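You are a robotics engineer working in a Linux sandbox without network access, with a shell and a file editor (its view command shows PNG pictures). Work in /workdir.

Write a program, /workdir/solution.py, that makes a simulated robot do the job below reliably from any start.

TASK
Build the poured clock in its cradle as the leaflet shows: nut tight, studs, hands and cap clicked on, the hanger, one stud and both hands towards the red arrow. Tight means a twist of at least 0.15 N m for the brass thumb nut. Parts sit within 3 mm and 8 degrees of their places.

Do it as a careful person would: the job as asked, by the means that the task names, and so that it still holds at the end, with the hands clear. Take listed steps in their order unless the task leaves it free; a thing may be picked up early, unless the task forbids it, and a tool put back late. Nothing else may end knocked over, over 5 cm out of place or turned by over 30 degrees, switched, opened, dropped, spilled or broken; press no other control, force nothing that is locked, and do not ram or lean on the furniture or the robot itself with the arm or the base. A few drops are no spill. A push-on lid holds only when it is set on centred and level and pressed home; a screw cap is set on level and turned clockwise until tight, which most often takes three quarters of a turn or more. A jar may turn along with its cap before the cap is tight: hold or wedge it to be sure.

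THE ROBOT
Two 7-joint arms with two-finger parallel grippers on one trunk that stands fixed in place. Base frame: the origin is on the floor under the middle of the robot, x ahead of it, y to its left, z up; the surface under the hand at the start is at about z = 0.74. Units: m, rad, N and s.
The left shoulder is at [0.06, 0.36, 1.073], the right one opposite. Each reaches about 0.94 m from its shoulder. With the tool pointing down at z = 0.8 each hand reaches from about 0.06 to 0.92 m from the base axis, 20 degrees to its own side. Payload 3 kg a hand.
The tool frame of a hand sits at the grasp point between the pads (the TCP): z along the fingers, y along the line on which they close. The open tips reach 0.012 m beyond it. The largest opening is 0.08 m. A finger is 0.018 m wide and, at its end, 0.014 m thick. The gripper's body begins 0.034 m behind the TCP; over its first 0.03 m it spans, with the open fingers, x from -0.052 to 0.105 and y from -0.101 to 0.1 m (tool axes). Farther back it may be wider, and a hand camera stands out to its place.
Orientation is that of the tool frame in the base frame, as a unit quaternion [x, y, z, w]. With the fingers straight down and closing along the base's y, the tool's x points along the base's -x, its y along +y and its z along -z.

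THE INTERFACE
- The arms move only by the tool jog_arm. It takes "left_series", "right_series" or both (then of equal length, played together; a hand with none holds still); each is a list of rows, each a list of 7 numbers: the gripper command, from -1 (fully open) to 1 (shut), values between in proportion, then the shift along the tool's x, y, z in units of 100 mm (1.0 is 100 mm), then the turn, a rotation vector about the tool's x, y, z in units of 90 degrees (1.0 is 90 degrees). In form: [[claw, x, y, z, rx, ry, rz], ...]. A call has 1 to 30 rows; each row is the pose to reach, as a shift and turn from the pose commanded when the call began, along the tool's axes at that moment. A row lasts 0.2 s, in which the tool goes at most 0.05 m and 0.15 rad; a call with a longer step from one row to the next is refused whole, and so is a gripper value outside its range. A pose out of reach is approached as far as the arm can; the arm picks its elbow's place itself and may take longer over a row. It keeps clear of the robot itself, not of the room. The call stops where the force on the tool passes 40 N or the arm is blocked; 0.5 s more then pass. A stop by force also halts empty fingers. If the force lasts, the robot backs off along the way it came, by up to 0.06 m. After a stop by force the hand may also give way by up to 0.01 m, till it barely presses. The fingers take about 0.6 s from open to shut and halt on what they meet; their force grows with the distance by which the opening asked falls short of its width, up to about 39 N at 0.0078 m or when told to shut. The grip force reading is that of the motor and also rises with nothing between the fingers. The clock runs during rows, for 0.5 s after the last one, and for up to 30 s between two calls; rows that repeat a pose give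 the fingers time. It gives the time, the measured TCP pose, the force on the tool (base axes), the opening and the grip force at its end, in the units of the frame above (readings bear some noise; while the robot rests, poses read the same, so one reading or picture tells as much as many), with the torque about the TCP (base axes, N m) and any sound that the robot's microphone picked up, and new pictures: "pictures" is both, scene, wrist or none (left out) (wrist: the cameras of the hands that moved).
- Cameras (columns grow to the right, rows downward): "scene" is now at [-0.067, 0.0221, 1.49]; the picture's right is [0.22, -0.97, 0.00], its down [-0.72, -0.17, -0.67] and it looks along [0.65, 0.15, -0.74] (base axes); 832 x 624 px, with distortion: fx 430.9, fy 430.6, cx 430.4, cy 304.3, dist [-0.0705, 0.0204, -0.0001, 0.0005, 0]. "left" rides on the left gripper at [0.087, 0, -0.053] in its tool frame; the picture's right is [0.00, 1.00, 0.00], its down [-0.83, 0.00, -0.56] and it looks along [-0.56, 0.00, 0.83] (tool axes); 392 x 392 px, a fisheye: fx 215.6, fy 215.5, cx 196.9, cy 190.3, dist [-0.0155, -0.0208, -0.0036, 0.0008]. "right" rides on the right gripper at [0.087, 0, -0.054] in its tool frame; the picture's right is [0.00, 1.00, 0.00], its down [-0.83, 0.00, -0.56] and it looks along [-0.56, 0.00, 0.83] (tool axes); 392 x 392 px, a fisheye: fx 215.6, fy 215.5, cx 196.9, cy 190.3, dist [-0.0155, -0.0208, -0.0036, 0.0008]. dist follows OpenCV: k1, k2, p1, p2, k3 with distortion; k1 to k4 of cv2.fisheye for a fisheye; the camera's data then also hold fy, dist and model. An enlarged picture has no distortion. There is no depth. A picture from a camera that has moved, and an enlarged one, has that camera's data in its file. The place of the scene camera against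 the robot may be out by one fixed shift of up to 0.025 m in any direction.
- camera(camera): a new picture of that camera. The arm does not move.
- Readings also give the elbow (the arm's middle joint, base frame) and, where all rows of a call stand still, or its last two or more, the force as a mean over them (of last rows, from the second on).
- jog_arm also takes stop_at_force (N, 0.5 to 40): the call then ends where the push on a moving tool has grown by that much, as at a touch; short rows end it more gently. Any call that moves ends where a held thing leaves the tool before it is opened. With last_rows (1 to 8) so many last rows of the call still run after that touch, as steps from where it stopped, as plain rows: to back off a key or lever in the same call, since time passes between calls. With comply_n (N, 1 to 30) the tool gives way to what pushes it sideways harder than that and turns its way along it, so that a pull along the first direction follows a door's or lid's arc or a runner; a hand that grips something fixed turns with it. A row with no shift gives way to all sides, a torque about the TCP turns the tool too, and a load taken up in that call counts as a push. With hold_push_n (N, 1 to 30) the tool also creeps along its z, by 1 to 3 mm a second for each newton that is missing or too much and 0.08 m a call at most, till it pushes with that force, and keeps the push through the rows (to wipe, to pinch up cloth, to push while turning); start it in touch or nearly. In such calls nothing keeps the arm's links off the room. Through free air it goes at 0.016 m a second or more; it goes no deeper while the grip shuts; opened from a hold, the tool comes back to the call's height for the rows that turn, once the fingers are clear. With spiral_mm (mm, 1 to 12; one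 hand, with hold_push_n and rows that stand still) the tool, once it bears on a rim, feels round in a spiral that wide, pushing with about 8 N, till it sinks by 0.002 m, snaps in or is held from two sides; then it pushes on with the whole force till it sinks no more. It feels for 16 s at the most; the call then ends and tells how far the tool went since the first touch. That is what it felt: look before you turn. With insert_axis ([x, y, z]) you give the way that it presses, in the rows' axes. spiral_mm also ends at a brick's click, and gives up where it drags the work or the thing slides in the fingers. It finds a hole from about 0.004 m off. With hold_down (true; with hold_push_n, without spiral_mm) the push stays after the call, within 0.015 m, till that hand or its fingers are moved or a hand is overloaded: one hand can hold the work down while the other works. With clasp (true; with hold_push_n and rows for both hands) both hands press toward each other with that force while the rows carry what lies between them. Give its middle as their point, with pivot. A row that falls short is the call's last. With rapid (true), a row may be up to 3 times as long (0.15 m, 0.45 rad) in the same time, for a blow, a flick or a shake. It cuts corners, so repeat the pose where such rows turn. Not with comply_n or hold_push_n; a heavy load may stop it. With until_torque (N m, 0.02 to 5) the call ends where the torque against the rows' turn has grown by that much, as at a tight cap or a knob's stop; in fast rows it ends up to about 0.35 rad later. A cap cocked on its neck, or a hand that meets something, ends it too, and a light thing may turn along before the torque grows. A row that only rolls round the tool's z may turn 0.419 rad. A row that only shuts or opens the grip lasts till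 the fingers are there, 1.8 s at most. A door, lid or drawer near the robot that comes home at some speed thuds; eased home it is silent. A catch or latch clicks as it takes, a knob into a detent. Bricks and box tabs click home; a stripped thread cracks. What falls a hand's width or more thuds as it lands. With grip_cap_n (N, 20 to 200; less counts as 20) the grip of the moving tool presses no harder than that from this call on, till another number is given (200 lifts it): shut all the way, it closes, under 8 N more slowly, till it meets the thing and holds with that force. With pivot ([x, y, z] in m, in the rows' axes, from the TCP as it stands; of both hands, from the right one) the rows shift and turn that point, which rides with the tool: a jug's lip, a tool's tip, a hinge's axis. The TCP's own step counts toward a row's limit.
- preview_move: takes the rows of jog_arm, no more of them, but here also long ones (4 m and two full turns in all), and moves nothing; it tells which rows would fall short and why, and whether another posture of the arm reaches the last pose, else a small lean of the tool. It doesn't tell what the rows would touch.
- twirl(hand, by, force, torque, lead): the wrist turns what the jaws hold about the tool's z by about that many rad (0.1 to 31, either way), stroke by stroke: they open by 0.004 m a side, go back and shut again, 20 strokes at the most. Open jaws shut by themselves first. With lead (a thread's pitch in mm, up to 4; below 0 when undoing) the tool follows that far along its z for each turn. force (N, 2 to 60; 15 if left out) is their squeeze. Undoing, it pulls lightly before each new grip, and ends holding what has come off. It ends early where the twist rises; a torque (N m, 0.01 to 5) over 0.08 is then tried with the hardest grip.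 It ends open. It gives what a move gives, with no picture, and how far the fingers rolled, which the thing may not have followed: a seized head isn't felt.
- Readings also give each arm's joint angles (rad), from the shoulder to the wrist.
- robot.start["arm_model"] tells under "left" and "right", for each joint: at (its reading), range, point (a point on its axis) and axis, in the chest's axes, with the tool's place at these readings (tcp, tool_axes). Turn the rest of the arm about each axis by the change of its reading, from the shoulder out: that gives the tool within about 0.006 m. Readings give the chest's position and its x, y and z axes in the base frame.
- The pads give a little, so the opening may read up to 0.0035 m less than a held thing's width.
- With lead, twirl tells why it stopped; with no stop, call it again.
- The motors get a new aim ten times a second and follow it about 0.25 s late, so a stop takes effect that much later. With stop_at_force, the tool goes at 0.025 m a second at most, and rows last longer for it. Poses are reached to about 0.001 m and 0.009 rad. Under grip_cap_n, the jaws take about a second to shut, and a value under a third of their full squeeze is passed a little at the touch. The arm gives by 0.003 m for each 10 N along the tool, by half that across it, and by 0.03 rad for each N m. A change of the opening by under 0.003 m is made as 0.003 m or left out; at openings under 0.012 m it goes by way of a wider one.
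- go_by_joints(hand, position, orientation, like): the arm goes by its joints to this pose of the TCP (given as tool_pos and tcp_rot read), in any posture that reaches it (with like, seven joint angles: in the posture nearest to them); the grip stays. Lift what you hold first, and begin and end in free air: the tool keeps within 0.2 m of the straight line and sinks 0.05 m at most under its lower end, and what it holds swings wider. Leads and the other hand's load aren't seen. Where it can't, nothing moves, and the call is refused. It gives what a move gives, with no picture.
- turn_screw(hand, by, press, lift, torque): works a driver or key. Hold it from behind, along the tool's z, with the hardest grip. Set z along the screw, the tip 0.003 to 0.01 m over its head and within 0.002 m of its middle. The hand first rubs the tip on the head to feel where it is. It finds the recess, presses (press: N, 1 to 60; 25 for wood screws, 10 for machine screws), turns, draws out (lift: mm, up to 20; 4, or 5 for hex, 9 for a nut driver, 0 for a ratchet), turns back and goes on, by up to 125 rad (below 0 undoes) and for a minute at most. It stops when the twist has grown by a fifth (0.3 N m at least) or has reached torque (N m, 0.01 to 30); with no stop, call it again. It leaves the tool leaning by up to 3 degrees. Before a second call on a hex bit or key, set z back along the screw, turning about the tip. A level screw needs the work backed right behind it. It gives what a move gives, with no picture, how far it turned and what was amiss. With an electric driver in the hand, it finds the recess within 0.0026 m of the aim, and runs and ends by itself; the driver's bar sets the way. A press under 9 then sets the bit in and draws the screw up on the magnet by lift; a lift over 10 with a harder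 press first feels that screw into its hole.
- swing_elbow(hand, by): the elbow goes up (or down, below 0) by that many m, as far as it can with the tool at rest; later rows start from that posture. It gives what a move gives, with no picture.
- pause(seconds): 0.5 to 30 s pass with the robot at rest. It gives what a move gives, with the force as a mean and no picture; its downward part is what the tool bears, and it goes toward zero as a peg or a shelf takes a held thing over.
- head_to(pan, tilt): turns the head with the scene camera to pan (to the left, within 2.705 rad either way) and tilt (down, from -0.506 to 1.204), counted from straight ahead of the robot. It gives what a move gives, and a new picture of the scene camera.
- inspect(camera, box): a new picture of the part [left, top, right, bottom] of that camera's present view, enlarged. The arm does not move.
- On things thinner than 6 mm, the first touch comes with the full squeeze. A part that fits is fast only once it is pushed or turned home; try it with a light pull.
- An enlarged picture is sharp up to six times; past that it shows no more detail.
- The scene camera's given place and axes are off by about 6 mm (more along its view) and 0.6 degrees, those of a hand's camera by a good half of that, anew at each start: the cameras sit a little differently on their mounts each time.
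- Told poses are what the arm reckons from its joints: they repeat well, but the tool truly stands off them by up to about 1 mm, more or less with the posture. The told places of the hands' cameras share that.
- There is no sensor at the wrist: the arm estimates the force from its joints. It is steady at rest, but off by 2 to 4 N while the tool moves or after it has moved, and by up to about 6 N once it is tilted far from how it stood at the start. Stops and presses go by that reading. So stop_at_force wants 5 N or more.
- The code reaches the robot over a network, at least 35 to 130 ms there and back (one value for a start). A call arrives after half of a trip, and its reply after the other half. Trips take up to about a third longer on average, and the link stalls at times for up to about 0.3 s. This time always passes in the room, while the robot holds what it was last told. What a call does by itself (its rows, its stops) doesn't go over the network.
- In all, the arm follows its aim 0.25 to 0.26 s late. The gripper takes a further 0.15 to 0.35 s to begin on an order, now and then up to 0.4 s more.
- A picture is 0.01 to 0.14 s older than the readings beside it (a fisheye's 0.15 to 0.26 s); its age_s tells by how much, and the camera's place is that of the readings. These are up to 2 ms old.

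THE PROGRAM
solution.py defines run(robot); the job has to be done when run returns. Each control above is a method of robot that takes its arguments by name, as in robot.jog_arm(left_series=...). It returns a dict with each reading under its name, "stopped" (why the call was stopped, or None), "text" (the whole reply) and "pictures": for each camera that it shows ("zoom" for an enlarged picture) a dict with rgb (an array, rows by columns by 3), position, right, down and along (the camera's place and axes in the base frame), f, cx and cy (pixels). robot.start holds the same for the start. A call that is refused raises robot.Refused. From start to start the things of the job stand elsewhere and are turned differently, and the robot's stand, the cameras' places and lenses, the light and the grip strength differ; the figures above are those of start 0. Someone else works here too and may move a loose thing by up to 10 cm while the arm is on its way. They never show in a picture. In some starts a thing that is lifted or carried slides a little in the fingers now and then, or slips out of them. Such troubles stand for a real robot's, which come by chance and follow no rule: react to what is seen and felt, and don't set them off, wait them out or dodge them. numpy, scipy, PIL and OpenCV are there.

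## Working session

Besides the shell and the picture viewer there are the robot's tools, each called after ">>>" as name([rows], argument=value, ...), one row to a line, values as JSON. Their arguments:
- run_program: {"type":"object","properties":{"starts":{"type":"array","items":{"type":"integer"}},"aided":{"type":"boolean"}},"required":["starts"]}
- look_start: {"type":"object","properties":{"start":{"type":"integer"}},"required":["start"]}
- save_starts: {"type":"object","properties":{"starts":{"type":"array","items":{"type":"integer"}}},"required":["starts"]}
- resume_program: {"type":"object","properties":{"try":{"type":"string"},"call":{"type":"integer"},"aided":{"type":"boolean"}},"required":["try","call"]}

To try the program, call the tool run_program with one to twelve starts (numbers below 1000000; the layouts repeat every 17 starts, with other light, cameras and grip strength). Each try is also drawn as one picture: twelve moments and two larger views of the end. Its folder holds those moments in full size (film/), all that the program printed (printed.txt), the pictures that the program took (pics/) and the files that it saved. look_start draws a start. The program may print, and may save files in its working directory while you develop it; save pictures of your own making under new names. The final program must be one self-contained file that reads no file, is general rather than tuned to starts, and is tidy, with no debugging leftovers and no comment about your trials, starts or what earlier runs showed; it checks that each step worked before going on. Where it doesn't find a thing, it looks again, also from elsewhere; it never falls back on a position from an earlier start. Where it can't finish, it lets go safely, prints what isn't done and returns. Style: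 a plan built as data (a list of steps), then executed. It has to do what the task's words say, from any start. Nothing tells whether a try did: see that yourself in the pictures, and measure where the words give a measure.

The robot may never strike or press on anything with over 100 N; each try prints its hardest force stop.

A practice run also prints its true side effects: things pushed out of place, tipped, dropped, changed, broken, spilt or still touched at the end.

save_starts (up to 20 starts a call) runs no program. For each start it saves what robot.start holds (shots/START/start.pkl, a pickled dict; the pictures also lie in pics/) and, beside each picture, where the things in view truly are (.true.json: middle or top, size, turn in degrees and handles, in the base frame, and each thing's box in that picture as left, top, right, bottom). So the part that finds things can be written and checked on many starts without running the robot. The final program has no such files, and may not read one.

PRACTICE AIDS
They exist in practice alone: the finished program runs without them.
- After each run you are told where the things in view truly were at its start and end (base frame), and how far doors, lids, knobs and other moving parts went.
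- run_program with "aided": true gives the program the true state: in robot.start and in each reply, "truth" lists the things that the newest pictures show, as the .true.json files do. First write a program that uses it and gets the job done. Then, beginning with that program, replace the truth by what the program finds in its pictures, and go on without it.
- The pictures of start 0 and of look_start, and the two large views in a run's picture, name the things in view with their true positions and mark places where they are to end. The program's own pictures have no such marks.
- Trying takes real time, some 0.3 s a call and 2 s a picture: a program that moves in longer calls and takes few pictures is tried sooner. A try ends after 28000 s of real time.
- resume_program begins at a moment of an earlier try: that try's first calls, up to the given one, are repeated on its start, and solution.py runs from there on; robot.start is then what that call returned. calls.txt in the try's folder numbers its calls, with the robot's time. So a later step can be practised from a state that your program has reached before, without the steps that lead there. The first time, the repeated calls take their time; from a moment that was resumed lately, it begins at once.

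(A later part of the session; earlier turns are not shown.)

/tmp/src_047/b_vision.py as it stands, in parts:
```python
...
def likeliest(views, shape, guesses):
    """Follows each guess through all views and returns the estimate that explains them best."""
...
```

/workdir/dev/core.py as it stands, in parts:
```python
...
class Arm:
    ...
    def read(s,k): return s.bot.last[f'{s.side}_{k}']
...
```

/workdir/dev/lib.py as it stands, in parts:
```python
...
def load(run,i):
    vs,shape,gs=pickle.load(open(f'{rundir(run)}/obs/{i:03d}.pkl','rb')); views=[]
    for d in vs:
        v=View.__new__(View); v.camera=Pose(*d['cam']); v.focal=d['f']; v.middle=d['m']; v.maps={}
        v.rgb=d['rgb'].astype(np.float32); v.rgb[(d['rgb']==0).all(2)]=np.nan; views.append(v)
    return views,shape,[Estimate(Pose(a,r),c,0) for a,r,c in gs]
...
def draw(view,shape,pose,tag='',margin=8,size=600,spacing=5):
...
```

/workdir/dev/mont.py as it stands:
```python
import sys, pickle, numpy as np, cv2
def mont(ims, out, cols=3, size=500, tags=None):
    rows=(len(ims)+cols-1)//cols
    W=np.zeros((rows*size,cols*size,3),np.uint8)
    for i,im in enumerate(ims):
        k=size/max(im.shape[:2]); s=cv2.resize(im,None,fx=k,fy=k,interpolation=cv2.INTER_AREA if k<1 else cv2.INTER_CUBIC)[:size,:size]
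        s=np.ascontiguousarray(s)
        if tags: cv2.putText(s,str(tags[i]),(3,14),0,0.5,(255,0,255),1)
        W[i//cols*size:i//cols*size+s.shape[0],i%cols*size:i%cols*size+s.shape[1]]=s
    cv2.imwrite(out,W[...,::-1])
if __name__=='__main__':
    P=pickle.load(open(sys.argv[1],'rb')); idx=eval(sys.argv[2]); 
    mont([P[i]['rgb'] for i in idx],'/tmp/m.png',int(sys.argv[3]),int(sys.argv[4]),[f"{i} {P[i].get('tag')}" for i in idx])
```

>>> run_program(starts=[136,138,140,142,145,146,148,150], aided=true)

```text
start 136: the program ran to its end; ended at 1967 s after 858 calls; force stops 0; side effects: none; picture: runs/051_start136/film.png
truly, at the start (base frame, m): clock cradle middle [0.697, 0.156, 0.763], turned 82.0 degrees; black clock movement middle [0.519, 0.473, 0.773], turned 141.0 degrees; poured clock face middle [0.715, 0.483, 0.782], turned -91.0 degrees; brass thumb nut middle [0.518, -0.181, 0.749], turned -162.0 degrees; brass hour stud middle [0.682, -0.274, 0.747], turned 53.0 degrees; brass hour stud middle [0.643, -0.219, 0.756], turned 173.0 degrees; brass hour stud middle [0.749, -0.214, 0.756], turned 124.0 degrees; brass hour stud middle [0.65, -0.114, 0.756], turned -118.0 degrees; short yellow hand middle [0.64, -0.085, 0.759], turned -90.0 degrees; long white hand middle [0.649, -0.145, 0.759], turned -90.0 degrees; red centre cap middle [0.696, -0.203, 0.753], turned -131.0 degrees; clock hand board middle [0.678, -0.15, 0.749], turned -90.0 degrees; clock face board middle [0.665, 0.485, 0.759], turned -91.0 degrees; clock leaflet middle [0.946, 0.095, 0.873], turned -89.0 degrees
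truly, at the end (base frame, m): clock cradle middle [0.697, 0.156, 0.763], turned 82.0 degrees; black clock movement middle [0.703, 0.155, 0.794], turned 82.0 degrees; poured clock face middle [0.711, 0.153, 0.789], turned -100.0 degrees; brass thumb nut middle [0.711, 0.154, 0.796], turned -147.0 degrees; brass hour stud middle [0.699, 0.083, 0.794], turned -7.0 degrees; brass hour stud middle [0.724, 0.223, 0.794], turned -118.0 degrees; brass hour stud middle [0.642, 0.166, 0.794], turned 142.0 degrees; brass hour stud middle [0.781, 0.141, 0.794], turned -34.0 degrees; short yellow hand middle [0.694, 0.156, 0.805], turned 81.0 degrees; long white hand middle [0.685, 0.156, 0.811], turned 84.0 degrees; red centre cap middle [0.711, 0.154, 0.818], turned -59.0 degrees; clock face board middle [0.664, 0.485, 0.759], turned -91.0 degrees
nut tight, a stud hole to the arrow: the nut was dropped
first stud clicked in: the stud was dropped
second stud clicked in: the stud was dropped
third stud clicked in: the stud is not where it was seen
third stud clicked in: the stud was dropped
yellow hand clicked on, to the arrow: the yellow hand was dropped
yellow hand clicked on, to the arrow: the yellow hand was dropped
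white hand clicked on, to the arrow: the white hand was dropped
white hand clicked on, to the arrow: the white hand was dropped
cap clicked on: the cap was dropped
cap clicked on: the cap was dropped
cap clicked on: something is in the way at the cap
cap clicked on: something is in the way at the cap
The clock is built.

start 138: the program ran to its end; ended at 3006 s after 603 calls; force stops 0; side effects: none; picture: runs/051_start138/film.png
truly, at the start (base frame, m): clock cradle middle [0.724, 0.07, 0.763], turned -105.0 degrees; black clock movement middle [0.605, 0.279, 0.773], turned 65.0 degrees; poured clock face middle [0.76, 0.345, 0.782], turned -85.0 degrees; brass thumb nut middle [0.632, -0.375, 0.75], turned -14.0 degrees; brass hour stud middle [0.741, -0.201, 0.756], turned 4.0 degrees; brass hour stud middle [0.803, -0.28, 0.756], turned -124.0 degrees; brass hour stud middle [0.815, -0.148, 0.756], turned -149.0 degrees; short yellow hand middle [0.675, -0.188, 0.759], turned -86.0 degrees; long white hand middle [0.689, -0.248, 0.759], turned -86.0 degrees; red centre cap middle [0.806, -0.34, 0.753], turned -164.0 degrees; clock face board middle [0.71, 0.341, 0.759], turned -85.0 degrees; clock hand board middle [0.718, -0.25, 0.749], turned -86.0 degrees; clock leaflet middle [0.993, 0.05, 0.873], turned -90.0 degrees
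truly, at the end (base frame, m): clock cradle middle [0.723, 0.071, 0.763], turned -105.0 degrees; black clock movement middle [0.717, 0.073, 0.794], turned -105.0 degrees; poured clock face middle [0.709, 0.074, 0.789], turned -110.0 degrees; brass thumb nut middle [0.708, 0.076, 0.796], turned 48.0 degrees; brass hour stud middle [0.741, -0.201, 0.756], turned 4.0 degrees; brass hour stud middle [0.803, -0.28, 0.756], turned -124.0 degrees; brass hour stud middle [0.815, -0.148, 0.756], turned -149.0 degrees; short yellow hand middle [0.675, -0.188, 0.759], turned -86.0 degrees; long white hand middle [0.689, -0.247, 0.759], turned -86.0 degrees; red centre cap middle [0.806, -0.34, 0.753], turned -164.0 degrees
nut tight, a stud hole to the arrow: the nut was dropped
nut tight, a stud hole to the arrow: the nut is not where it was seen
nut tight, a stud hole to the arrow: the nut does not come tight
nut tight, a stud hole to the arrow: the nut does not come tight
nut tight, a stud hole to the arrow: the nut does not come tight
nut tight, a stud hole to the arrow: the nut does not come tight
nut tight, a stud hole to the arrow: the nut does not come tight
nut tight, a stud hole to the arrow: the nut does not come tight
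nut tight, a stud hole to the arrow: the nut does not come tight
Not done: nut tight, a stud hole to the arrow; first stud clicked in; second stud clicked in; third stud clicked in; fourth stud clicked in; yellow hand clicked on, to the arrow; white hand clicked on, to the arrow; cap clicked on

start 140: the program ran to its end; ended at 1987 s after 857 calls; force stops 0; side effects: none; picture: runs/051_start140/film.png
truly, at the start (base frame, m): clock cradle middle [0.694, 0.037, 0.763], turned 104.0 degrees; black clock movement middle [0.513, 0.298, 0.773], turned 48.0 degrees; poured clock face middle [0.676, 0.332, 0.782], turned -97.0 degrees; brass thumb nut middle [0.397, -0.166, 0.744], turned -25.0 degrees; brass hour stud middle [0.739, -0.278, 0.756], turned 111.0 degrees; brass hour stud middle [0.671, -0.357, 0.756], turned -138.0 degrees; brass hour stud middle [0.711, -0.239, 0.756], turned 102.0 degrees; short yellow hand middle [0.64, -0.185, 0.759], turned -90.0 degrees; long white hand middle [0.649, -0.245, 0.759], turned -90.0 degrees; red centre cap middle [0.686, -0.169, 0.753], turned -86.0 degrees; clock hand board middle [0.678, -0.25, 0.749], turned -90.0 degrees; clock face board middle [0.626, 0.337, 0.759], turned -97.0 degrees
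truly, at the end (base frame, m): clock cradle middle [0.694, 0.036, 0.763], turned 104.0 degrees; black clock movement middle [0.699, 0.037, 0.794], turned 104.0 degrees; poured clock face middle [0.709, 0.039, 0.789], turned -79.0 degrees; brass thumb nut middle [0.708, 0.04, 0.796], turned 28.0 degrees; brass hour stud middle [0.695, 0.109, 0.794], turned 147.0 degrees; brass hour stud middle [0.778, 0.053, 0.794], turned -107.0 degrees; brass hour stud middle [0.639, 0.025, 0.794], turned 160.0 degrees; brass hour stud middle [0.723, -0.031, 0.794], turned 90.0 degrees; short yellow hand middle [0.69, 0.036, 0.805], turned 102.0 degrees; long white hand middle [0.682, 0.033, 0.811], turned 104.0 degrees; red centre cap middle [0.708, 0.04, 0.818], turned -111.0 degrees; clock face board middle [0.626, 0.338, 0.759], turned -97.0 degrees
nut tight, a stud hole to the arrow: the nut was dropped
first stud clicked in: the stud was dropped
second stud clicked in: the stud was dropped
second stud clicked in: the part stands too high
third stud clicked in: the stud was dropped
third stud clicked in: the stud has slipped out of the fingers
yellow hand clicked on, to the arrow: the yellow hand was dropped
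yellow hand clicked on, to the arrow: the yellow hand was dropped
white hand clicked on, to the arrow: the white hand was dropped
white hand clicked on, to the arrow: the white hand was dropped
cap clicked on: the cap was dropped
cap clicked on: the cap is not where it was seen
cap clicked on: the cap was dropped
The clock is built.

start 142: the program ran to its end; ended at 2158 s after 960 calls; force stops 0; side effects: none; picture: runs/051_start142/film.png
truly, at the start (base frame, m): clock cradle middle [0.686, -0.07, 0.763], turned 90.0 degrees; black clock movement middle [0.539, 0.274, 0.773], turned 166.0 degrees; poured clock face middle [0.7, 0.333, 0.782], turned -100.0 degrees; brass thumb nut middle [0.395, -0.247, 0.744], turned -66.0 degrees; short yellow hand middle [0.64, -0.235, 0.759], turned -90.0 degrees; long white hand middle [0.649, -0.295, 0.759], turned -90.0 degrees; clock hand board middle [0.678, -0.3, 0.749], turned -90.0 degrees; clock face board middle [0.651, 0.342, 0.759], turned -100.0 degrees
truly, at the end (base frame, m): clock cradle middle [0.686, -0.07, 0.763], turned 90.0 degrees; black clock movement middle [0.705, -0.07, 0.799], turned 92.0 degrees; poured clock face middle [0.713, -0.07, 0.795], turned -88.0 degrees; brass thumb nut middle [0.713, -0.07, 0.802], turned -41.0 degrees; brass hour stud middle [0.842, -0.361, 0.746], turned 92.0 degrees; brass hour stud middle [0.785, -0.42, 0.747], turned -42.0 degrees; short yellow hand middle [0.64, -0.235, 0.759], turned -90.0 degrees; long white hand middle [0.649, -0.295, 0.759], turned -90.0 degrees; red centre cap middle [0.724, -0.281, 0.753], turned -14.0 degrees; clock face board middle [0.651, 0.343, 0.759], turned -100.0 degrees
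the cradle is not to be made out
third stud clicked in: the cradle is not to be made out
third stud clicked in: the cradle is not to be made out
third stud clicked in: the cradle is not to be made out
third stud clicked in: the cradle is not to be made out
fourth stud clicked in: the cradle is not to be made out
fourth stud clicked in: the cradle is not to be made out
fourth stud clicked in: the cradle is not to be made out
fourth stud clicked in: the cradle is not to be made out
fourth stud clicked in: the cradle is not to be made out
fourth stud clicked in: the cradle is not to be made out
fourth stud clicked in: the cradle is not to be made out
fourth stud clicked in: the cradle is not to be made out
fourth stud clicked in: the cradle is not to be made out
yellow hand clicked on, to the arrow: the cradle is not to be made out
yellow hand clicked on, to the arrow: the cradle is not to be made out
yellow hand clicked on, to the arrow: the cradle is not to be made out
yellow hand clicked on, to the arrow: the cradle is not to be made out
yellow hand clicked on, to the arrow: the cradle is not to be made out
yellow hand clicked on, to the arrow: the cradle is not to be made out
yellow hand clicked on, to the arrow: the cradle is not to be made out
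yellow hand clicked on, to the arrow: the cradle is not to be made out
yellow hand clicked on, to the arrow: the cradle is not to be made out
white hand clicked on, to the arrow: the cradle is not to be made out
white hand clicked on, to the arrow: the cradle is not to be made out
white hand clicked on, to the arrow: the cradle is not to be made out
white hand clicked on, to the arrow: the cradle is not to be made out
white hand clicked on, to the arrow: the cradle is not to be made out
white hand clicked on, to the arrow: the cradle is not to be made out
white hand clicked on, to the arrow: the cradle is not to be made out
white hand clicked on, to the arrow: the cradle is not to be made out
white hand clicked on, to the arrow: the cradle is not to be made out
cap clicked on: the cradle is not to be made out
cap clicked on: the cradle is not to be made out
cap clicked on: the cradle is not to be made out
cap clicked on: the cradle is not to be made out
cap clicked on: the cradle is not to be made out
cap clicked on: the cradle is not to be made out
cap clicked on: the cradle is not to be made out
cap clicked on: the cradle is not to be made out
cap clicked on: the cradle is not to be made out
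The clock is built.

start 145: the program ran to its end; ended at 1661 s after 778 calls; force stops 0; side effects: none; picture: runs/051_start145/film.png
truly, at the start (base frame, m): clock cradle middle [0.697, -0.054, 0.763], turned 77.0 degrees; black clock movement middle [0.53, 0.182, 0.773], turned 7.0 degrees; poured clock face middle [0.728, 0.262, 0.782], turned -89.0 degrees; brass thumb nut middle [0.527, -0.252, 0.753], turned -3.0 degrees; brass hour stud middle [0.692, -0.357, 0.756], turned -123.0 degrees; brass hour stud middle [0.738, -0.37, 0.756], turned 172.0 degrees; brass hour stud middle [0.754, -0.221, 0.746], turned -38.0 degrees; brass hour stud middle [0.684, -0.323, 0.756], turned 32.0 degrees; short yellow hand middle [0.627, -0.297, 0.759], turned -93.0 degrees; long white hand middle [0.633, -0.357, 0.759], turned -93.0 degrees; red centre cap middle [0.745, -0.337, 0.753], turned -70.0 degrees; clock face board middle [0.678, 0.261, 0.759], turned -89.0 degrees; clock hand board middle [0.661, -0.364, 0.749], turned -93.0 degrees
truly, at the end (base frame, m): clock cradle middle [0.698, -0.054, 0.763], turned 77.0 degrees; black clock movement middle [0.703, -0.056, 0.794], turned 77.0 degrees; poured clock face middle [0.712, -0.058, 0.789], turned -105.0 degrees; brass thumb nut middle [0.711, -0.058, 0.796], turned 31.0 degrees; brass hour stud middle [0.643, -0.039, 0.794], turned -131.0 degrees; brass hour stud middle [0.78, -0.076, 0.794], turned -176.0 degrees; brass hour stud middle [0.73, 0.011, 0.794], turned 91.0 degrees; brass hour stud middle [0.693, -0.126, 0.794], turned -143.0 degrees; short yellow hand middle [0.694, -0.054, 0.805], turned 77.0 degrees; long white hand middle [0.685, -0.052, 0.811], turned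 77.0 degrees; red centre cap middle [0.711, -0.058, 0.818], turned 166.0 degrees; clock hand board middle [0.661, -0.364, 0.749], turned -93.0 degrees
nut tight, a stud hole to the arrow: the nut was dropped
first stud clicked in: the stud was dropped
second stud clicked in: the stud was dropped
third stud clicked in: the stud was dropped
yellow hand clicked on, to the arrow: the yellow hand was dropped
yellow hand clicked on, to the arrow: the yellow hand was dropped
white hand clicked on, to the arrow: the white hand was dropped
white hand clicked on, to the arrow: the white hand was dropped
cap clicked on: the cap was dropped
cap clicked on: the cap was dropped
The clock is built.

start 146: the program ran to its end; ended at 1650 s after 748 calls; force stops 0; side effects: none; picture: runs/051_start146/film.png
truly, at the start (base frame, m): clock cradle middle [0.638, 0.122, 0.763], turned -5.0 degrees; black clock movement middle [0.562, 0.411, 0.77], turned 97.0 degrees; poured clock face middle [0.781, 0.493, 0.782], turned -91.0 degrees; brass thumb nut middle [0.529, -0.141, 0.753], turned -79.0 degrees; brass hour stud middle [0.62, -0.19, 0.756], turned -174.0 degrees; brass hour stud middle [0.7, -0.062, 0.756], turned -64.0 degrees; brass hour stud middle [0.745, -0.128, 0.756], turned 147.0 degrees; brass hour stud middle [0.841, -0.243, 0.747], turned -142.0 degrees; short yellow hand middle [0.64, -0.085, 0.759], turned -90.0 degrees; long white hand middle [0.649, -0.145, 0.759], turned -90.0 degrees; red centre cap middle [0.712, -0.209, 0.753], turned -26.0 degrees; clock hand board middle [0.678, -0.15, 0.749], turned -90.0 degrees; clock face board middle [0.731, 0.494, 0.759], turned -91.0 degrees
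truly, at the end (base frame, m): clock cradle middle [0.638, 0.122, 0.763], turned -5.0 degrees; black clock movement middle [0.637, 0.116, 0.794], turned -5.0 degrees; poured clock face middle [0.636, 0.107, 0.789], turned -97.0 degrees; brass thumb nut middle [0.636, 0.107, 0.796], turned -48.0 degrees; brass hour stud middle [0.706, 0.098, 0.794], turned -33.0 degrees; brass hour stud middle [0.627, 0.036, 0.794], turned 159.0 degrees; brass hour stud middle [0.645, 0.177, 0.794], turned 171.0 degrees; brass hour stud middle [0.565, 0.115, 0.794], turned -101.0 degrees; short yellow hand middle [0.637, 0.125, 0.805], turned -4.0 degrees; long white hand middle [0.638, 0.134, 0.811], turned -5.0 degrees; red centre cap middle [0.636, 0.107, 0.818], turned -5.0 degrees
nut tight, a stud hole to the arrow: the nut was dropped
first stud clicked in: the stud was dropped
second stud clicked in: the stud was dropped
second stud clicked in: the stud is not where it was seen
third stud clicked in: the stud was dropped
yellow hand clicked on, to the arrow: the yellow hand was dropped
yellow hand clicked on, to the arrow: the yellow hand was dropped
white hand clicked on, to the arrow: the white hand was dropped
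white hand clicked on, to the arrow: something is in the way at the white hand
white hand clicked on, to the arrow: the white hand was dropped
cap clicked on: the cap was dropped
cap clicked on: the cap was dropped
The clock is built.

start 148: the program ran to its end; ended at 3132 s after 637 calls; force stops 0; side effects: none; picture: runs/051_start148/film.png
truly, at the start (base frame, m): clock cradle middle [0.728, 0.0, 0.763], turned -90.0 degrees; black clock movement middle [0.472, 0.231, 0.768], turned 122.0 degrees; poured clock face middle [0.728, 0.294, 0.782], turned -102.0 degrees; brass thumb nut middle [0.548, -0.191, 0.744], turned -34.0 degrees; brass hour stud middle [0.786, -0.294, 0.756], turned -70.0 degrees; brass hour stud middle [0.799, -0.254, 0.756], turned 15.0 degrees; brass hour stud middle [0.791, -0.182, 0.747], turned -144.0 degrees; short yellow hand middle [0.69, -0.235, 0.759], turned -90.0 degrees; long white hand middle [0.699, -0.295, 0.759], turned -90.0 degrees; clock face board middle [0.679, 0.304, 0.759], turned -102.0 degrees; clock hand board middle [0.728, -0.3, 0.749], turned -90.0 degrees
truly, at the end (base frame, m): clock cradle middle [0.727, 0.002, 0.763], turned -90.0 degrees; black clock movement middle [0.72, 0.003, 0.794], turned -90.0 degrees; poured clock face middle [0.712, 0.003, 0.789], turned -92.0 degrees; brass thumb nut middle [0.711, 0.003, 0.796], turned 155.0 degrees; brass hour stud middle [0.786, -0.294, 0.756], turned -70.0 degrees; brass hour stud middle [0.799, -0.254, 0.756], turned 15.0 degrees; brass hour stud middle [0.791, -0.182, 0.747], turned -144.0 degrees; short yellow hand middle [0.69, -0.235, 0.759], turned -90.0 degrees; long white hand middle [0.699, -0.295,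 0.759], turned -90.0 degrees
movement into the nest, hanger to the arrow: the movement has slipped out of the fingers
nut tight, a stud hole to the arrow: the nut is not where it was seen
nut tight, a stud hole to the arrow: the nut was dropped
nut tight, a stud hole to the arrow: the nut does not come tight
nut tight, a stud hole to the arrow: the nut does not come tight
nut tight, a stud hole to the arrow: the nut does not come tight
nut tight, a stud hole to the arrow: the nut does not come tight
nut tight, a stud hole to the arrow: the nut does not come tight
nut tight, a stud hole to the arrow: the nut does not come tight
nut tight, a stud hole to the arrow: the nut does not come tight
Not done: nut tight, a stud hole to the arrow; first stud clicked in; second stud clicked in; third stud clicked in; fourth stud clicked in; yellow hand clicked on, to the arrow; white hand clicked on, to the arrow; cap clicked on

start 150: the program ran to its end; ended at 2187 s after 927 calls; force stops 0; side effects: none; picture: runs/051_start150/film.png
truly, at the start (base frame, m): clock cradle middle [0.727, -0.038, 0.763], turned 79.0 degrees; black clock movement middle [0.56, 0.28, 0.773], turned 158.0 degrees; poured clock face middle [0.734, 0.273, 0.782], turned -78.0 degrees; brass thumb nut middle [0.448, -0.242, 0.744], turned -168.0 degrees; brass hour stud middle [0.788, -0.258, 0.756], turned -174.0 degrees; brass hour stud middle [0.687, -0.333, 0.756], turned -61.0 degrees; brass hour stud middle [0.819, -0.318, 0.756], turned 61.0 degrees; short yellow hand middle [0.69, -0.235, 0.759], turned -90.0 degrees; long white hand middle [0.699, -0.295, 0.759], turned -90.0 degrees; clock face board middle [0.685, 0.263, 0.759], turned -78.0 degrees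; clock hand board middle [0.728, -0.3, 0.749], turned -90.0 degrees
truly, at the end (base frame, m): clock cradle middle [0.728, -0.038, 0.763], turned 79.0 degrees; black clock movement middle [0.733, -0.039, 0.794], turned 79.0 degrees; poured clock face middle [0.742, -0.041, 0.789], turned -104.0 degrees; brass thumb nut middle [0.742, -0.041, 0.796], turned 138.0 degrees; brass hour stud middle [0.673, -0.024, 0.794], turned 18.0 degrees; brass hour stud middle [0.811, -0.058, 0.794], turned -25.0 degrees; brass hour stud middle [0.725, -0.11, 0.794], turned -106.0 degrees; brass hour stud middle [0.759, 0.028, 0.794], turned 118.0 degrees; short yellow hand middle [0.725, -0.038, 0.805], turned 79.0 degrees; long white hand middle [0.716, -0.036, 0.811], turned 79.0 degrees; red centre cap middle [0.889, -0.14, 0.744], turned 37.0 degrees
movement into the nest, hanger to the arrow: the movement has slipped out of the fingers
nut tight, a stud hole to the arrow: the nut was dropped
first stud clicked in: the stud was dropped
second stud clicked in: the stud was dropped
second stud clicked in: something is in the way at the stud
third stud clicked in: the stud is not where it was seen
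third stud clicked in: the stud was dropped
third stud clicked in: the stud has slipped out of the fingers
fourth stud clicked in: something is in the way at the stud
yellow hand clicked on, to the arrow: the yellow hand was dropped
yellow hand clicked on, to the arrow: the yellow hand was dropped
white hand clicked on, to the arrow: the white hand was dropped
white hand clicked on, to the arrow: the white hand was dropped
cap clicked on: the cap was dropped
cap clicked on: the cap was dropped
cap clicked on: the cap has slipped out of the fingers
cap clicked on: there is no room for the fingers
cap clicked on: there is no room for the fingers
cap clicked on: there is no room for the fingers
cap clicked on: there is no room for the fingers
cap clicked on: there is no room for the fingers
cap clicked on: there is no room for the fingers
The clock is built.
```

```bash
cd /workdir; W=170 dev/lg 051_start138 3 3 | sed -n '1,90p' | cut -c1-190
```

```text
=== step 3 at call 74 real 166s: nut tight, a stud hole to the arrow
 survey fac:[716 73] nut:[637 -379] stu:[813 -149],[739 -203],[797 -280],[873 -358],[700 71] yel:[655 -192] whi:[665 -252] cap:[806 -342]
 obs24 fitted<identify s0.85 [630.8 -372.3 745.7] y-53.3 t30.3 d[-6.5 7,5.7] || nut[632, -375, 750]y76t31 white[689, -248, 759]y4t0
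 route 0.1s right cost 3.05 mid [-2,0,11] pick [631.7 -381.8 758.8] hd 94 ln -30 rl 2 place [706.5 73.7 813.4] hd 15 ln 0 rl 0
 obs26 spot<sight s0.72 [633,-372.7 745.8] y-53.1 t31.0 d[2.2 0.4 0.1] || nut[632, -375, 750]y76t31 white[689, -248, 759]y4t0
 obs27 spot<sight s0.73 [631.5 -372.7 745.5] y-53.1 t30.8 d[-1.5 0,0.4] || nut[632, -375, 750]y76t31 white[689, -248, 759]y4t0
90 180s lower<close_on r [632.7 -382.7 766.6] hd 94 ln -31 rl 2 F[1,-1,2] w31.8 
91 182s lower<close_on r [632.4 -382.6 758.1] hd 94 ln -31 rl 2 F[1,-2,1] w31.8 
 DROP nut at [662.9 -327.6 816.4] hd 96 ln -26 rl 3
>>> nut tight, a stud hole to the arrow: the nut was dropped
 survey fac:[716 73] nut:[645 -398] stu:[812 -149],[796 -279],[859 -351],[738 -201],[700 72] yel:[654 -191] whi:[663 -251] cap:[805 -340]
 TRUE 
 obs28 fitted<identify s0.43 [645.1 -398,742.5] y0.0 t0.0 d[0.3 0.3 2.5] || nut[573, -456, 744]y140t180 white[689, -247, 759]y4t0
>>> nut tight, a stud hole to the arrow: the nut is not where it was seen
 survey fac:[716 73] nut:[574 -458] stu:[812 -149],[796 -279],[859 -351],[738 -201],[700 72] yel:[654 -191] whi:[664 -251] cap:[805 -340]
 obs30 fitted<identify s0.81 [572.6 -454.6 740.5] y0.0 t0.1 d[-1.3 3.2 0.5] || nut[573, -456, 744]y140t180 white[689, -247, 759]y4t0
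 route 0.0s right cost 1.27 mid [0,0,10.3] pick [572.7 -454.6 754.8] hd -15 ln 0 rl 0 place [708.4 74.2 812.7] hd 15 ln 0 rl 0
 obs32 spot<sight s0.85 [572.6 -456.2 740.2] y0.0 t0.2 d[0.1 -1.6 0.3] || nut[573, -456, 744]y140t180 white[689, -247, 759]y4t0
 obs33 spot<sight s0.80 [572.8 -455.2 739.6] y0.0 t0.3 d[0.3 1,0.6] || nut[573, -456, 744]y140t180 white[689, -247, 759]y4t0
121 235s lower<close_on r [572.6 -454.9 762.4] hd -15 ln 0 rl 0 F[1,-1,1] w31.8 
122 237s lower<close_on r [572.7 -455.2 754,] hd -15 ln 0 rl 0 F[0,0,0] w31.8 
 obs34 see_load<spot s0.85 [0.1 0.3 14.2] y-180.0 t179.6 d[0,0.3 0.2]
 obs35 spot<sight s0.74 [709.8 71.5 792.8] y-15.5 t0.0 d[1.3 -2.7 0.1] || face[709, 73, 789]y-11t0 movement[718, 71, 794]y-15t0
 obs36 see_load<spot s0.87 [0.2 0.4 14.3] y-180.0 t179.9 d[0,0.1 0.1]
 obs37 spot<sight s0.73 [708.8 73.8 789.8] y-15.5 t0.1 d[0.9 2.3 -3,] || face[709, 73, 789]y-11t0 movement[718, 71, 794]y-15t0
129 251s insert<seat_part r [709.5 73.3 834.5] hd 30 ln 0 rl 0 F[-1,-1,0] w21.8 
130 255s lower<insert r [708.9 73.4 810.5] hd 30 ln 0 rl 0 F[1,0,-1] w21.8 
131 284s screw<fit_nut r [708.8 74.7 810.1] hd 28 ln 0 rl 0 F[0,-1,0] w34.8 rolled 6.301 M[0.02, 0.03, 0.18]
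132 285s lower<screw r [709.1 73.4 806.6] hd 28 ln 0 rl 0 F[0,-1,0] w34.8 
133 314s screw<fit_nut r [708.8 73.2 807.2] hd 27 ln 0 rl 0 F[0,-1,-1] w34.8 rolled 6.301 M[0.06, 0.19, 0.15]
134 315s lower<screw r [708.8 73.2 807.2] hd 27 ln 0 rl 0 F[0,-1,-1] w34.8 
135 344s screw<fit_nut r [707.7 73.5 807.3] hd 25 ln 0 rl -1 F[0,-1,-1] w35.2 rolled 6.301 M[0.09, 0.17, 0.13]
136 345s lower<screw r [709.5 73.9 806.2] hd 25 ln 0 rl 0 F[0,-2,0] w35.2 
137 374s screw<fit_nut r [709.2 73.6 807,] hd 24 ln 0 rl 1 F[0,-1,0] w34.8 rolled 6.301 M[0.05, 0.14, 0.15]
 obs38 read_skew<align_face s0.95 [708.4 72.7 786.5] y-15.5 t0.0 d[0,-1.5 0.2] || face[710, 73, 789]y-11t0 nut[709, 74, 796]y-179t180
 skew 4.0 (clock y-15.5)
147 389s lower<align_face r [708.6 72.9 809.1] hd 36 ln 0 rl 0 F[0,-2,-1] w69.9 
148 391s lower<align_face r [708.6 72.9 804,] hd 36 ln 0 rl 0 F[0,-2,3] w69.9 
149 392s align_face<fit_nut r [708.8 73.2 804.1] hd 31 ln 0 rl 0 F[1,-1,4] w69.9 
 obs40 read_skew<align_face s0.95 [708.4 72.8 786.6] y-15.5 t0.0 d[0.1 0.1 0.1] || face[710, 73, 789]y-16t0 nut[710, 74, 796]y176t180
 skew -1.0 (clock y-15.5)
 obs42 locate_nut<screw s0.81 [708.3 74.3 740,] y-15.5 t0.0 d[0.1 1.5 -2.6] || cradle[724, 70, 763]y-15t0 face[710, 73, 789]y-16t0
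162 410s lower<screw r [708.2 74.6 814.8] hd 34 ln 0 rl 0 F[1,-2,0] w32.6 
163 412s lower<screw r [708.8 74.9 806.9] hd 34 ln 0 rl 0 F[-1,-1,0] w32.6 
164 442s screw<fit_nut r [708.7 73.9 807.3] hd 33 ln 0 rl 0 F[0,0,-1] w34.4 rolled 6.301 M[0.12, 0.03, 0.26]
165 443s lower<screw r [707.8 74,807.1] hd 33 ln 0 rl 0 F[1,-1,0] w34.4 
166 473s screw<fit_nut r [710.2 73.5 807.5] hd 31 ln 0 rl 0 F[-1,-2,0] w34.4 rolled 6.301 M[0.31, 0.12, 0.13]
167 474s lower<screw r [708.3 74.4 807,] hd 31 ln 0 rl 0 F[0,-1,-1] w34.4 
168 504s screw<fit_nut r [708.3 72.7 806.6] hd 30 ln 0 rl 0 F[-1,-1,0] w34.4 rolled 6.301 M[0.16, 0.24, 0.14]
169 505s lower<screw r [707.6 74.5 806.7] hd 30 ln 0 rl 0 F[0,-1,-1] w34.4 
170 535s screw<fit_nut r [707.6 73.6 806.1] hd 28 ln 0 rl 0 F[0,-2,0] w34.4 rolled 6.301 M[0.13, 0.14, 0.06]
171 536s lower<screw r [707.9 74.5 807.6] hd 28 ln 0 rl 0 F[0,0,0] w34.4 
172 566s screw<fit_nut r [707.3 73.7 807.9] hd 27 ln 0 rl 0 F[0,0,-1] w34.0 rolled 6.301 M[0.12, 0.16, 0.04]
173 567s lower<screw r [708.2 74.3 806.7] hd 27 ln 0 rl 0 F[-1,-1,-1] w34.0 
174 597s screw<fit_nut r [708.1 73.8 806.6] hd 26 ln 0 rl 0 F[-1,1,-1] w34.4 rolled 6.301 M[0.18, 0.24, 0.23]
175 598s lower<screw r [708.1 73.8 806.6] hd 26 ln 0 rl 0 F[-1,1,-1] w34.4 
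176 628s screw<fit_nut r [707.1 73.9 805.8] hd 26 ln 0 rl 0 F[0,-1,-2] w34.4 rolled 6.301 M[0.12, 0.02, 0.02]
177 629s lower<screw r [708,74.2 807.3] hd 26 ln 0 rl 0 F[0,-1,-1] w34.4 
178 659s screw<fit_nut r [707.6 74.2 806.9] hd 24 ln 0 rl 0 F[0,-1,-1] w33.7 rolled 6.301 M[0.16, 0.19, 0.08]
179 660s lower<screw r [707.6 74.2 806.9] hd 24 ln 0 rl 0 F[0,-1,-1] w33.7 
180 690s screw<fit_nut r [708.6 74.1 807.1] hd 23 ln 0 rl 0 F[-1,0,-1] w34.4 rolled 6.301 M[0.13, 0.11, 0.23]
181 691s lower<screw r [708.7 74.2 806.1] hd 23 ln 0 rl 0 F[-1,-1,-1] w34.4 
182 721s screw<fit_nut r [708.6 74.3 806.1] hd 22 ln 0 rl 0 F[0,-1,-1] w34.4 rolled 6.301 M[0.07, 0.02, 0.06]
>>> nut tight, a stud hole to the arrow: the nut does not come tight
 survey fac:[715 75] nut:[708 73] stu:[812 -148],[795 -277],[870 -355],[737 -200] yel:[654 -189] whi:[663 -249] cap:[804 -339]
 obs44 locate_nut<look_into s0.82 [707.2 74.2 740.5] y-15.5 t0.0 d[-1.2 1.4 -2.1] || cradle[724, 70, 763]y-15t0 face[708, 74, 789]y-17t0
 obs46 locate_nut<screw s0.83 [707.1 74.3 740.3] y-15.5 t0.0 d[-1.3 1.6 -2.3] || cradle[724, 70, 763]y-15t0 face[708, 74, 789]y-17t0
202 758s lower<screw l [707.2 74.3 815.4] hd -24 ln 0 rl 0 F[1,-1,0] w32.6 
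203 760s lower<screw l [707.7 74.1 807.4] hd -24 ln 0 rl 0 F[-1,-1,0] w32.6 
204 768s screw<fit_nut l [707.5 74.2 812.7] hd 96 ln 0 rl 0 F[0,1,1] w21.8 it has come off its thread and is still held rolled -2.094 M[0.04, 0.01, 0.2]
 obs48 read_skew<align_face s0.96 [707,75.2 786,] y-15.5 t0.0 d[-1.4 2.4 0.6] || face[708, 75, 789]y-17t0 nut[708, 75, 796]y-83t180
 skew -1.5 (clock y-15.5)
214 785s lower<align_face l [706.6 75.3 808.2] hd -24 ln 0 rl 0 F[1,0,0] w69.9 
215 787s lower<align_face l [707,74.6 804.5] hd -24 ln 0 rl 0 F[0,-1,0] w69.9 TOUCH
216 788s align_face<fit_nut l [707.7 74.5 804.4] hd -24 ln 0 rl 0 F[0,0,4] w69.9 
 obs50 read_skew<align_face s0.96 [707.2 75.1 786.5] y-15.5 t0.0 d[0.2 0.1 0.6] || face[708, 75, 789]y-17t0 nut[708, 74, 796]y-83t180
 skew -1.5 (clock y-15.5)
 obs52 locate_nut<screw s0.80 [707.8 74.5 740.3] y-15.5 t0.0 d[0.5 0.6 -2.2] || cradle[724, 70, 763]y-15t0 face[708, 75, 789]y-17t0
229 804s lower<screw l [708,74.1 815,] hd -24 ln 0 rl 0 F[-1,-1,0] w32.6 
230 806s lower<screw l [708.1 74.3 807.5] hd -24 ln 0 rl 0 F[-1,-1,-1] w32.6 
231 826s screw<fit_nut l [708.1 74.9 807.6] hd 155 ln 0 rl 0 F[0,-1,0] w34.8 rolled 6.301 M[0.14, 0.07, 0.2]
232 828s lower<screw l [708.1 75.3 806.6] hd 155 ln 0 rl 0 F[2,0,-1] w34.8 
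233 856s screw<fit_nut l [708.2 75.3 806.9] hd 154 ln 0 rl 0 F[1,-1,0] w34.8 rolled 6.301 M[0.29, 0.12, 0.29]
234 857s lower<screw l [708.3 74.5 806.9] hd 154 ln 0 rl 0 F[0,0,0] w34.8 
235 885s screw<fit_nut l [708,73.6 808.3] hd 152 ln 0 rl 0 F[1,1,0] w34.4 rolled 6.301 M[0.09, 0.01, 0.3]
236 886s lower<screw l [708,74.9 807,] hd 152 ln 0 rl 0 F[1,0,0] w34.4 
237 915s screw<fit_nut l [706.9 74.2 807.5] hd 152 ln 0 rl 0 F[0,-1,0] w34.4 rolled 6.301 M[0.04, 0.06, 0.14]
238 916s lower<screw l [708.1 74.8 806.3] hd 152 ln 0 rl 0 F[0,-1,0] w34.4 
239 945s screw<fit_nut l [708.4 75.4 807.1] hd 150 ln 0 rl 0 F[0,-1,0] w34.8 rolled 6.301 M[0.18, 0.07, 0.16]
240 946s lower<screw l [708.3 74.5 806.1] hd 150 ln 0 rl 0 F[-1,0,-1] w34.8 
```

```bash
cd /workdir; W=170 dev/lg 051_start148 3 3 | sed -n '1,32p' | cut -c1-170; cat > /tmp/v.py <<'EOF'
exec(open('/workdir/dev/lib.py').read())
ims=[]
for run,i in [('051_start138',24),('051_start138',30),('051_start138',33),('051_start138',42),('050_start123',26),('050_start128',22)]:
    views,shape,gs=load(run,i); e=likeliest(views,shape,gs)
    for v in views[-1:]: ims.append(draw(v,shape,e.pose,f'{run[-3:]} {i}',margin=4,size=450,spacing=400))
mont(ims,'/tmp/m.png',3,450)
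EOF
python3 /tmp/v.py
```

```text
=== step 3 at call 102 real 209s: nut tight, a stud hole to the arrow
 survey fac:[723 -3] nut:[550 -195] stu:[792 -185],[878 -366],[788 -296],[800 -255],[707 -3] yel:[672 -238] whi:[678 -300] cap:[798 -216]
 obs26 fitted<identify s0.44 [546.6 -191.5 742.2] y0.0 t0.0 d[-3.1 3.8 2.2] || nut[574, -100, 744]y57t0 yellow[690, -235, 759]y0t0
>>> nut tight, a stud hole to the arrow: the nut is not where it was seen
 survey fac:[723 -3] nut:[575 -104] stu:[792 -185],[878 -366],[799 -255],[788 -296],[707 -2] yel:[672 -238] whi:[678 -300] cap:[798 -216]
 obs28 fitted<identify s0.89 [573.2 -101.2 740.6] y0.0 t0.1 d[-1.7 2.6 0.6] || nut[574, -100, 744]y57t0 yellow[690, -235, 759]y0t0
 route 0.1s right cost 0.94 mid [0,0,10.3] pick [573.1 -101.2 754.8] hd 30 ln 0 rl 0 place [713,0.5 813.6] hd 0 ln 0 rl 0
 obs30 spot<sight s0.84 [573,-99.3 740.2] y0.0 t0.1 d[0.2 1.8 0.4] || nut[574, -100, 744]y57t0 face[714, -1, 789]y-13t0
 obs31 spot<sight s0.71 [573.2 -99.9 739.7] y0.0 t0.1 d[0.2 0.6 0.5] || nut[574, -100, 744]y57t0 face[714, -1, 789]y-13t0
128 264s lower<close_on r [572.8 -100.1 761.9] hd 30 ln 0 rl 0 F[0,0,-1] w32.0 
129 266s lower<close_on r [572.9 -100,754.8] hd 30 ln 0 rl 0 F[1,0,-1] w32.0 
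 DROP nut at [666.8 -34.5 847.9] hd -23 ln 0 rl 0
>>> nut tight, a stud hole to the arrow: the nut was dropped
 survey fac:[722 -3] nut:[648 -67] stu:[791 -184],[799 -255],[786 -295],[876 -365],[706 -2] yel:[670 -237] whi:[676 -298] cap:[797 -216]
 TRUE nut[628, -63, 765]y55t180
 obs32 fitted<identify s0.67 [628,-61.8 760.7] y1.7 t3.6 d[-20.3 4.7 20.7] || nut[628, -63, 765]y55t180 face[714, -1, 789]y-13t0
 route 0.1s right cost 1.17 mid [-2,0,10.3] pick [626.1 -63.8 775,] hd 32 ln -3 rl 3 place [711,-1,813.6] hd 15 ln 0 rl 0
 obs34 spot<sight s0.76 [628.8 -63.5 762.1] y1.8 t1.6 d[0.8 -1.7 1.4] || nut[628, -63, 765]y55t180 face[714, -1, 789]y-13t0
 obs35 spot<sight s0.73 [628,-62.3 760.7] y1.8 t1.0 d[0.7 1.2 -1.4] || nut[628, -63, 765]y55t180 face[714, -1, 789]y-13t0
151 310s lower<close_on r [626.5 -63.8 783.3] hd 32 ln -3 rl 3 F[1,-1,-1] w32.8 
152 312s lower<close_on r [626.6 -64.1 775.1] hd 32 ln -3 rl 2 F[0,-1,-1] w32.8 
 obs36 see_load<spot s0.78 [-1.5 0.3 14.5] y180.0 t178.4 d[0,0.3 0.1]
 obs37 spot<sight s0.71 [714.5 -3.6 793.3] y0.1 t0.0 d[1.5 -3.1 0.3] || face[714, -1, 789]y-13t0 movement[723, -1, 794]y0t0
 obs38 see_load<spot s0.75 [-1.5 0.2 14.6] y180.0 t178.0 d[0.1 0.1 0.1]
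 obs39 spot<sight s0.60 [713.5 0.6 790.8] y0.1 t0.0 d[-1,3,-2.4] || face[714, -1, 789]y-13t0 movement[723, -1, 794]y0t0
159 325s insert<seat_part r [712.1 -2.1 835.5] hd 30 ln -2 rl 0 F[1,1,0] w21.7 
160 329s lower<insert r [712.2 -1.7 811.7] hd 30 ln -2 rl 0 F[0,0,0] w21.7 
161 357s screw<fit_nut r [713.1 -1.8 811.9] hd 29 ln -2 rl 1 F[0,0,-1] w34.6 rolled 6.301 M[0.08, 0.07, 0.03]
162 359s lower<screw r [713.3 0.2 808.1] hd 29 ln 0 rl 0 F[-1,0,-1] w34.6 
163 388s screw<fit_nut r [712.4 0.8 807.4] hd 28 ln 0 rl 0 F[0,0,0] w34.6 rolled 6.301 M[0.15, 0.16, 0.1]
164 389s lower<screw r [713.5 0.7 807.8] hd 28 ln 0 rl 0 F[-1,0,0] w34.6 
165 418s screw<fit_nut r [713.4 0.6 807.7] hd 26 ln 0 rl 0 F[0,0,-1] w34.6 rolled 6.301 M[0.03, 0.12, 0.15]
```

View /tmp/m.png

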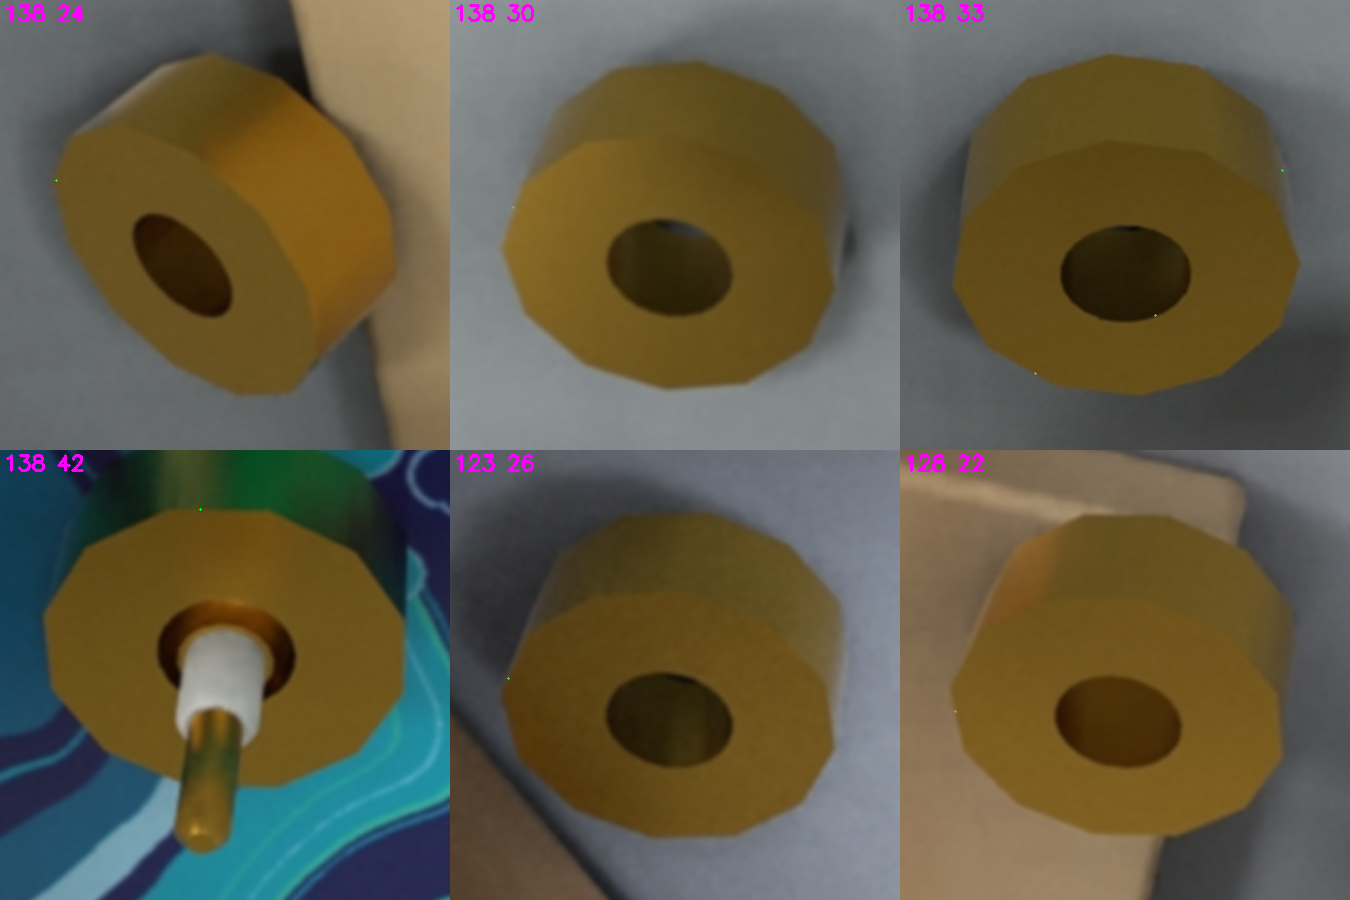

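```bash
cd /workdir; W=170 dev/lg 051_start142 4 5 | awk '/cradle is not/{n++} n<1' | tail -48 | cut -c1-200
```

```text
=== step 4 at call 225 real 684s: first stud clicked in
 survey fac:[705 -71] nut:[700 -69] stu:[777 -414],[745 -281],[832 -355],[731 -197] yel:[618 -233] whi:[622 -293] cap:[608 -71],[719 -277]
 obs48 fitted<identify s0.87 [738.2 -200,755,] y0.0 t0.1 d[6.8 -2.7 0.6] || stud[738, -201, 756]y-71t0 yellow[640, -235, 759]y0t0
 route 1.6s right cost 0.36 mid [-2,0,8.9] pick [737.2 -201.7 767.7] hd 60 ln 0 rl 0 place [770.4 -67.5 806.2] hd 17 ln 0 rl 0
 obs50 spot<sight s0.80 [738.1 -200.5 755.1] y0.0 t0.1 d[0.1 0.5 0.1] || stud[738, -201, 756]y-71t0 yellow[640, -235, 759]y0t0
 obs51 spot<sight s0.84 [737.8 -200.2 755.4] y0.0 t0.1 d[0.4 0.3 0.3] || stud[738, -201, 756]y-71t0 yellow[640, -235, 759]y0t0
241 618s lower<close_on r [736.8 -201.8 777.3] hd 60 ln 0 rl 0 F[0,0,0] w23.2 
242 620s lower<close_on r [736.9 -202.3 769.2] hd 60 ln 0 rl 0 F[1,0,0] w23.2 
 DROP stud at [772.4 -69,849.9] hd 96 ln 0 rl 0
>>> first stud clicked in: the stud was dropped
 survey fac:[709 -71] nut:[702 -70] stu:[838 -94],[785 -419],[751 -284],[828 -354] yel:[620 -235] whi:[624 -295] cap:[610 -73],[724 -280]
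 TRUE stud[842, -361, 746]y-178t90 stud[777, -88, 798]y33t90 stud[752, -285, 756]y159t0 stud[785, -420, 747]y48t0
 obs52 fitted<identify s0.89 [752.1 -284.2 754.8] y0.0 t0.1 d[1.1 0.1 0.4] || stud[752, -285, 756]y159t0 cap[724, -281, 753]y76t0
 route 0.5s right cost 0.26 mid [0,0,8.9] pick [752.1 -284.2 767.7] hd 0 ln 0 rl 0 place [772.3 -66.9 806.2] hd 17 ln 0 rl 0
 obs54 spot<sight s0.90 [752.3 -283.9 755.2] y0.0 t0.1 d[0.1 0.3 0.4] || stud[752, -285, 756]y159t0 cap[724, -281, 753]y76t0
 obs55 spot<sight s0.87 [752.2 -284,754.9] y0.0 t0.2 d[0,0.1 0.3] || stud[752, -285, 756]y159t0 cap[724, -281, 753]y76t0
264 663s lower<close_on r [752.5 -284.4 776.4] hd 0 ln 0 rl 0 F[0,1,2] w23.5 
265 665s lower<close_on r [752.5 -284.6 768,] hd 0 ln 0 rl 0 F[-1,0,1] w23.5 
 obs56 see_load<spot s0.73 [0.3 0.4 13.2] y180.0 t179.1 d[0,0.4 0.1]
 obs57 spot<sight s0.81 [772.1 -68.4 791.9] y1.7 t0.0 d[0.2 -1.5 0.2] || stud[777, -88, 798]y33t90 stud[773, -68, 817]y97t0
 obs58 see_load<spot s0.82 [0.3 0.2 13.2] y180.0 t178.9 d[0,0.1 0.1]
 obs59 spot<sight s0.84 [771.5 -67.5 792.3] y1.7 t0.0 d[0.5 0.9 0.4] || stud[772, -67, 805]y177t0 stud[777, -88, 798]y33t90
272 678s insert<seat_part r [773.7 -67.5 816.4] hd 16 ln 1 rl 0 F[1,0,8] w11.6 
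273 679s lower<insert r [773.4 -67.4 816.4] hd 17 ln 1 rl 0 F[2,1,8] w11.6 
274 680s lower<insert r [773,-67.7 816.9] hd 16 ln 1 rl 0 F[0,0,3] w11.6 TOUCH
276 682s insert<seat_part r [771.4 -67.2 816.3] hd 17 ln 1 rl -1 F[0,-2,7] w11.6 
277 683s lower<insert r [771.8 -67.7 816.2] hd 17 ln 1 rl 0 F[0,-1,10] w11.6 
278 684s lower<insert r [771.6 -67.4 817,] hd 17 ln 1 rl 0 F[0,2,5] w11.6 TOUCH
280 686s insert<seat_part r [774,-67.6 816.2] hd 17 ln 1 rl 0 F[-1,1,5] w11.6 
281 687s lower<insert r [774.4 -67.5 815.9] hd 17 ln 1 rl 0 F[0,1,7] w11.6 
282 688s lower<insert r [774.3 -67.2 817.3] hd 17 ln 1 rl 0 F[0,-1,4] w11.6 TOUCH
284 690s insert<seat_part r [773.2 -68.4 816.7] hd 16 ln 1 rl 0 F[0,1,5] w11.6 
285 691s lower<insert r [773.7 -68.6 815.8] hd 17 ln 1 rl 0 F[2,-1,7] w11.6 
286 693s lower<insert r [774,-68.8 806.4] hd 17 ln 1 rl 0 F[4,0,2] w11.6 TOUCH
 obs60 spot<glance s0.08 [774.4 -67.9 792.8] y1.7 t0.0 d[2.9 0.4 0.5] || face[713, -70, 795]y2t5 nut[713, -70, 802]y49t5
 obs61 fitted<identify s0.21 [745.6 -78,796.2] y52.1 t90.0 d[-26.7 -11.1 3.2] || face[713, -70, 795]y2t5 nut[713, -70, 802]y49t5
>>> first stud clicked in: the stud is not where it was seen
 survey fac:[724 -71] nut:[720 -71] stu:[783 -418],[839 -358] yel:[620 -234] whi:[624 -295] cap:[609 -72],[723 -280]
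 obs63 measure_clock<survey_bench s0.48 [716.3 -70.1 741.7] y-178.1 t0.0 d[-7.7 1.1 1.7] || cradle[686, -70, 763]y-180t0 face[713, -70, 795]y2t5
```

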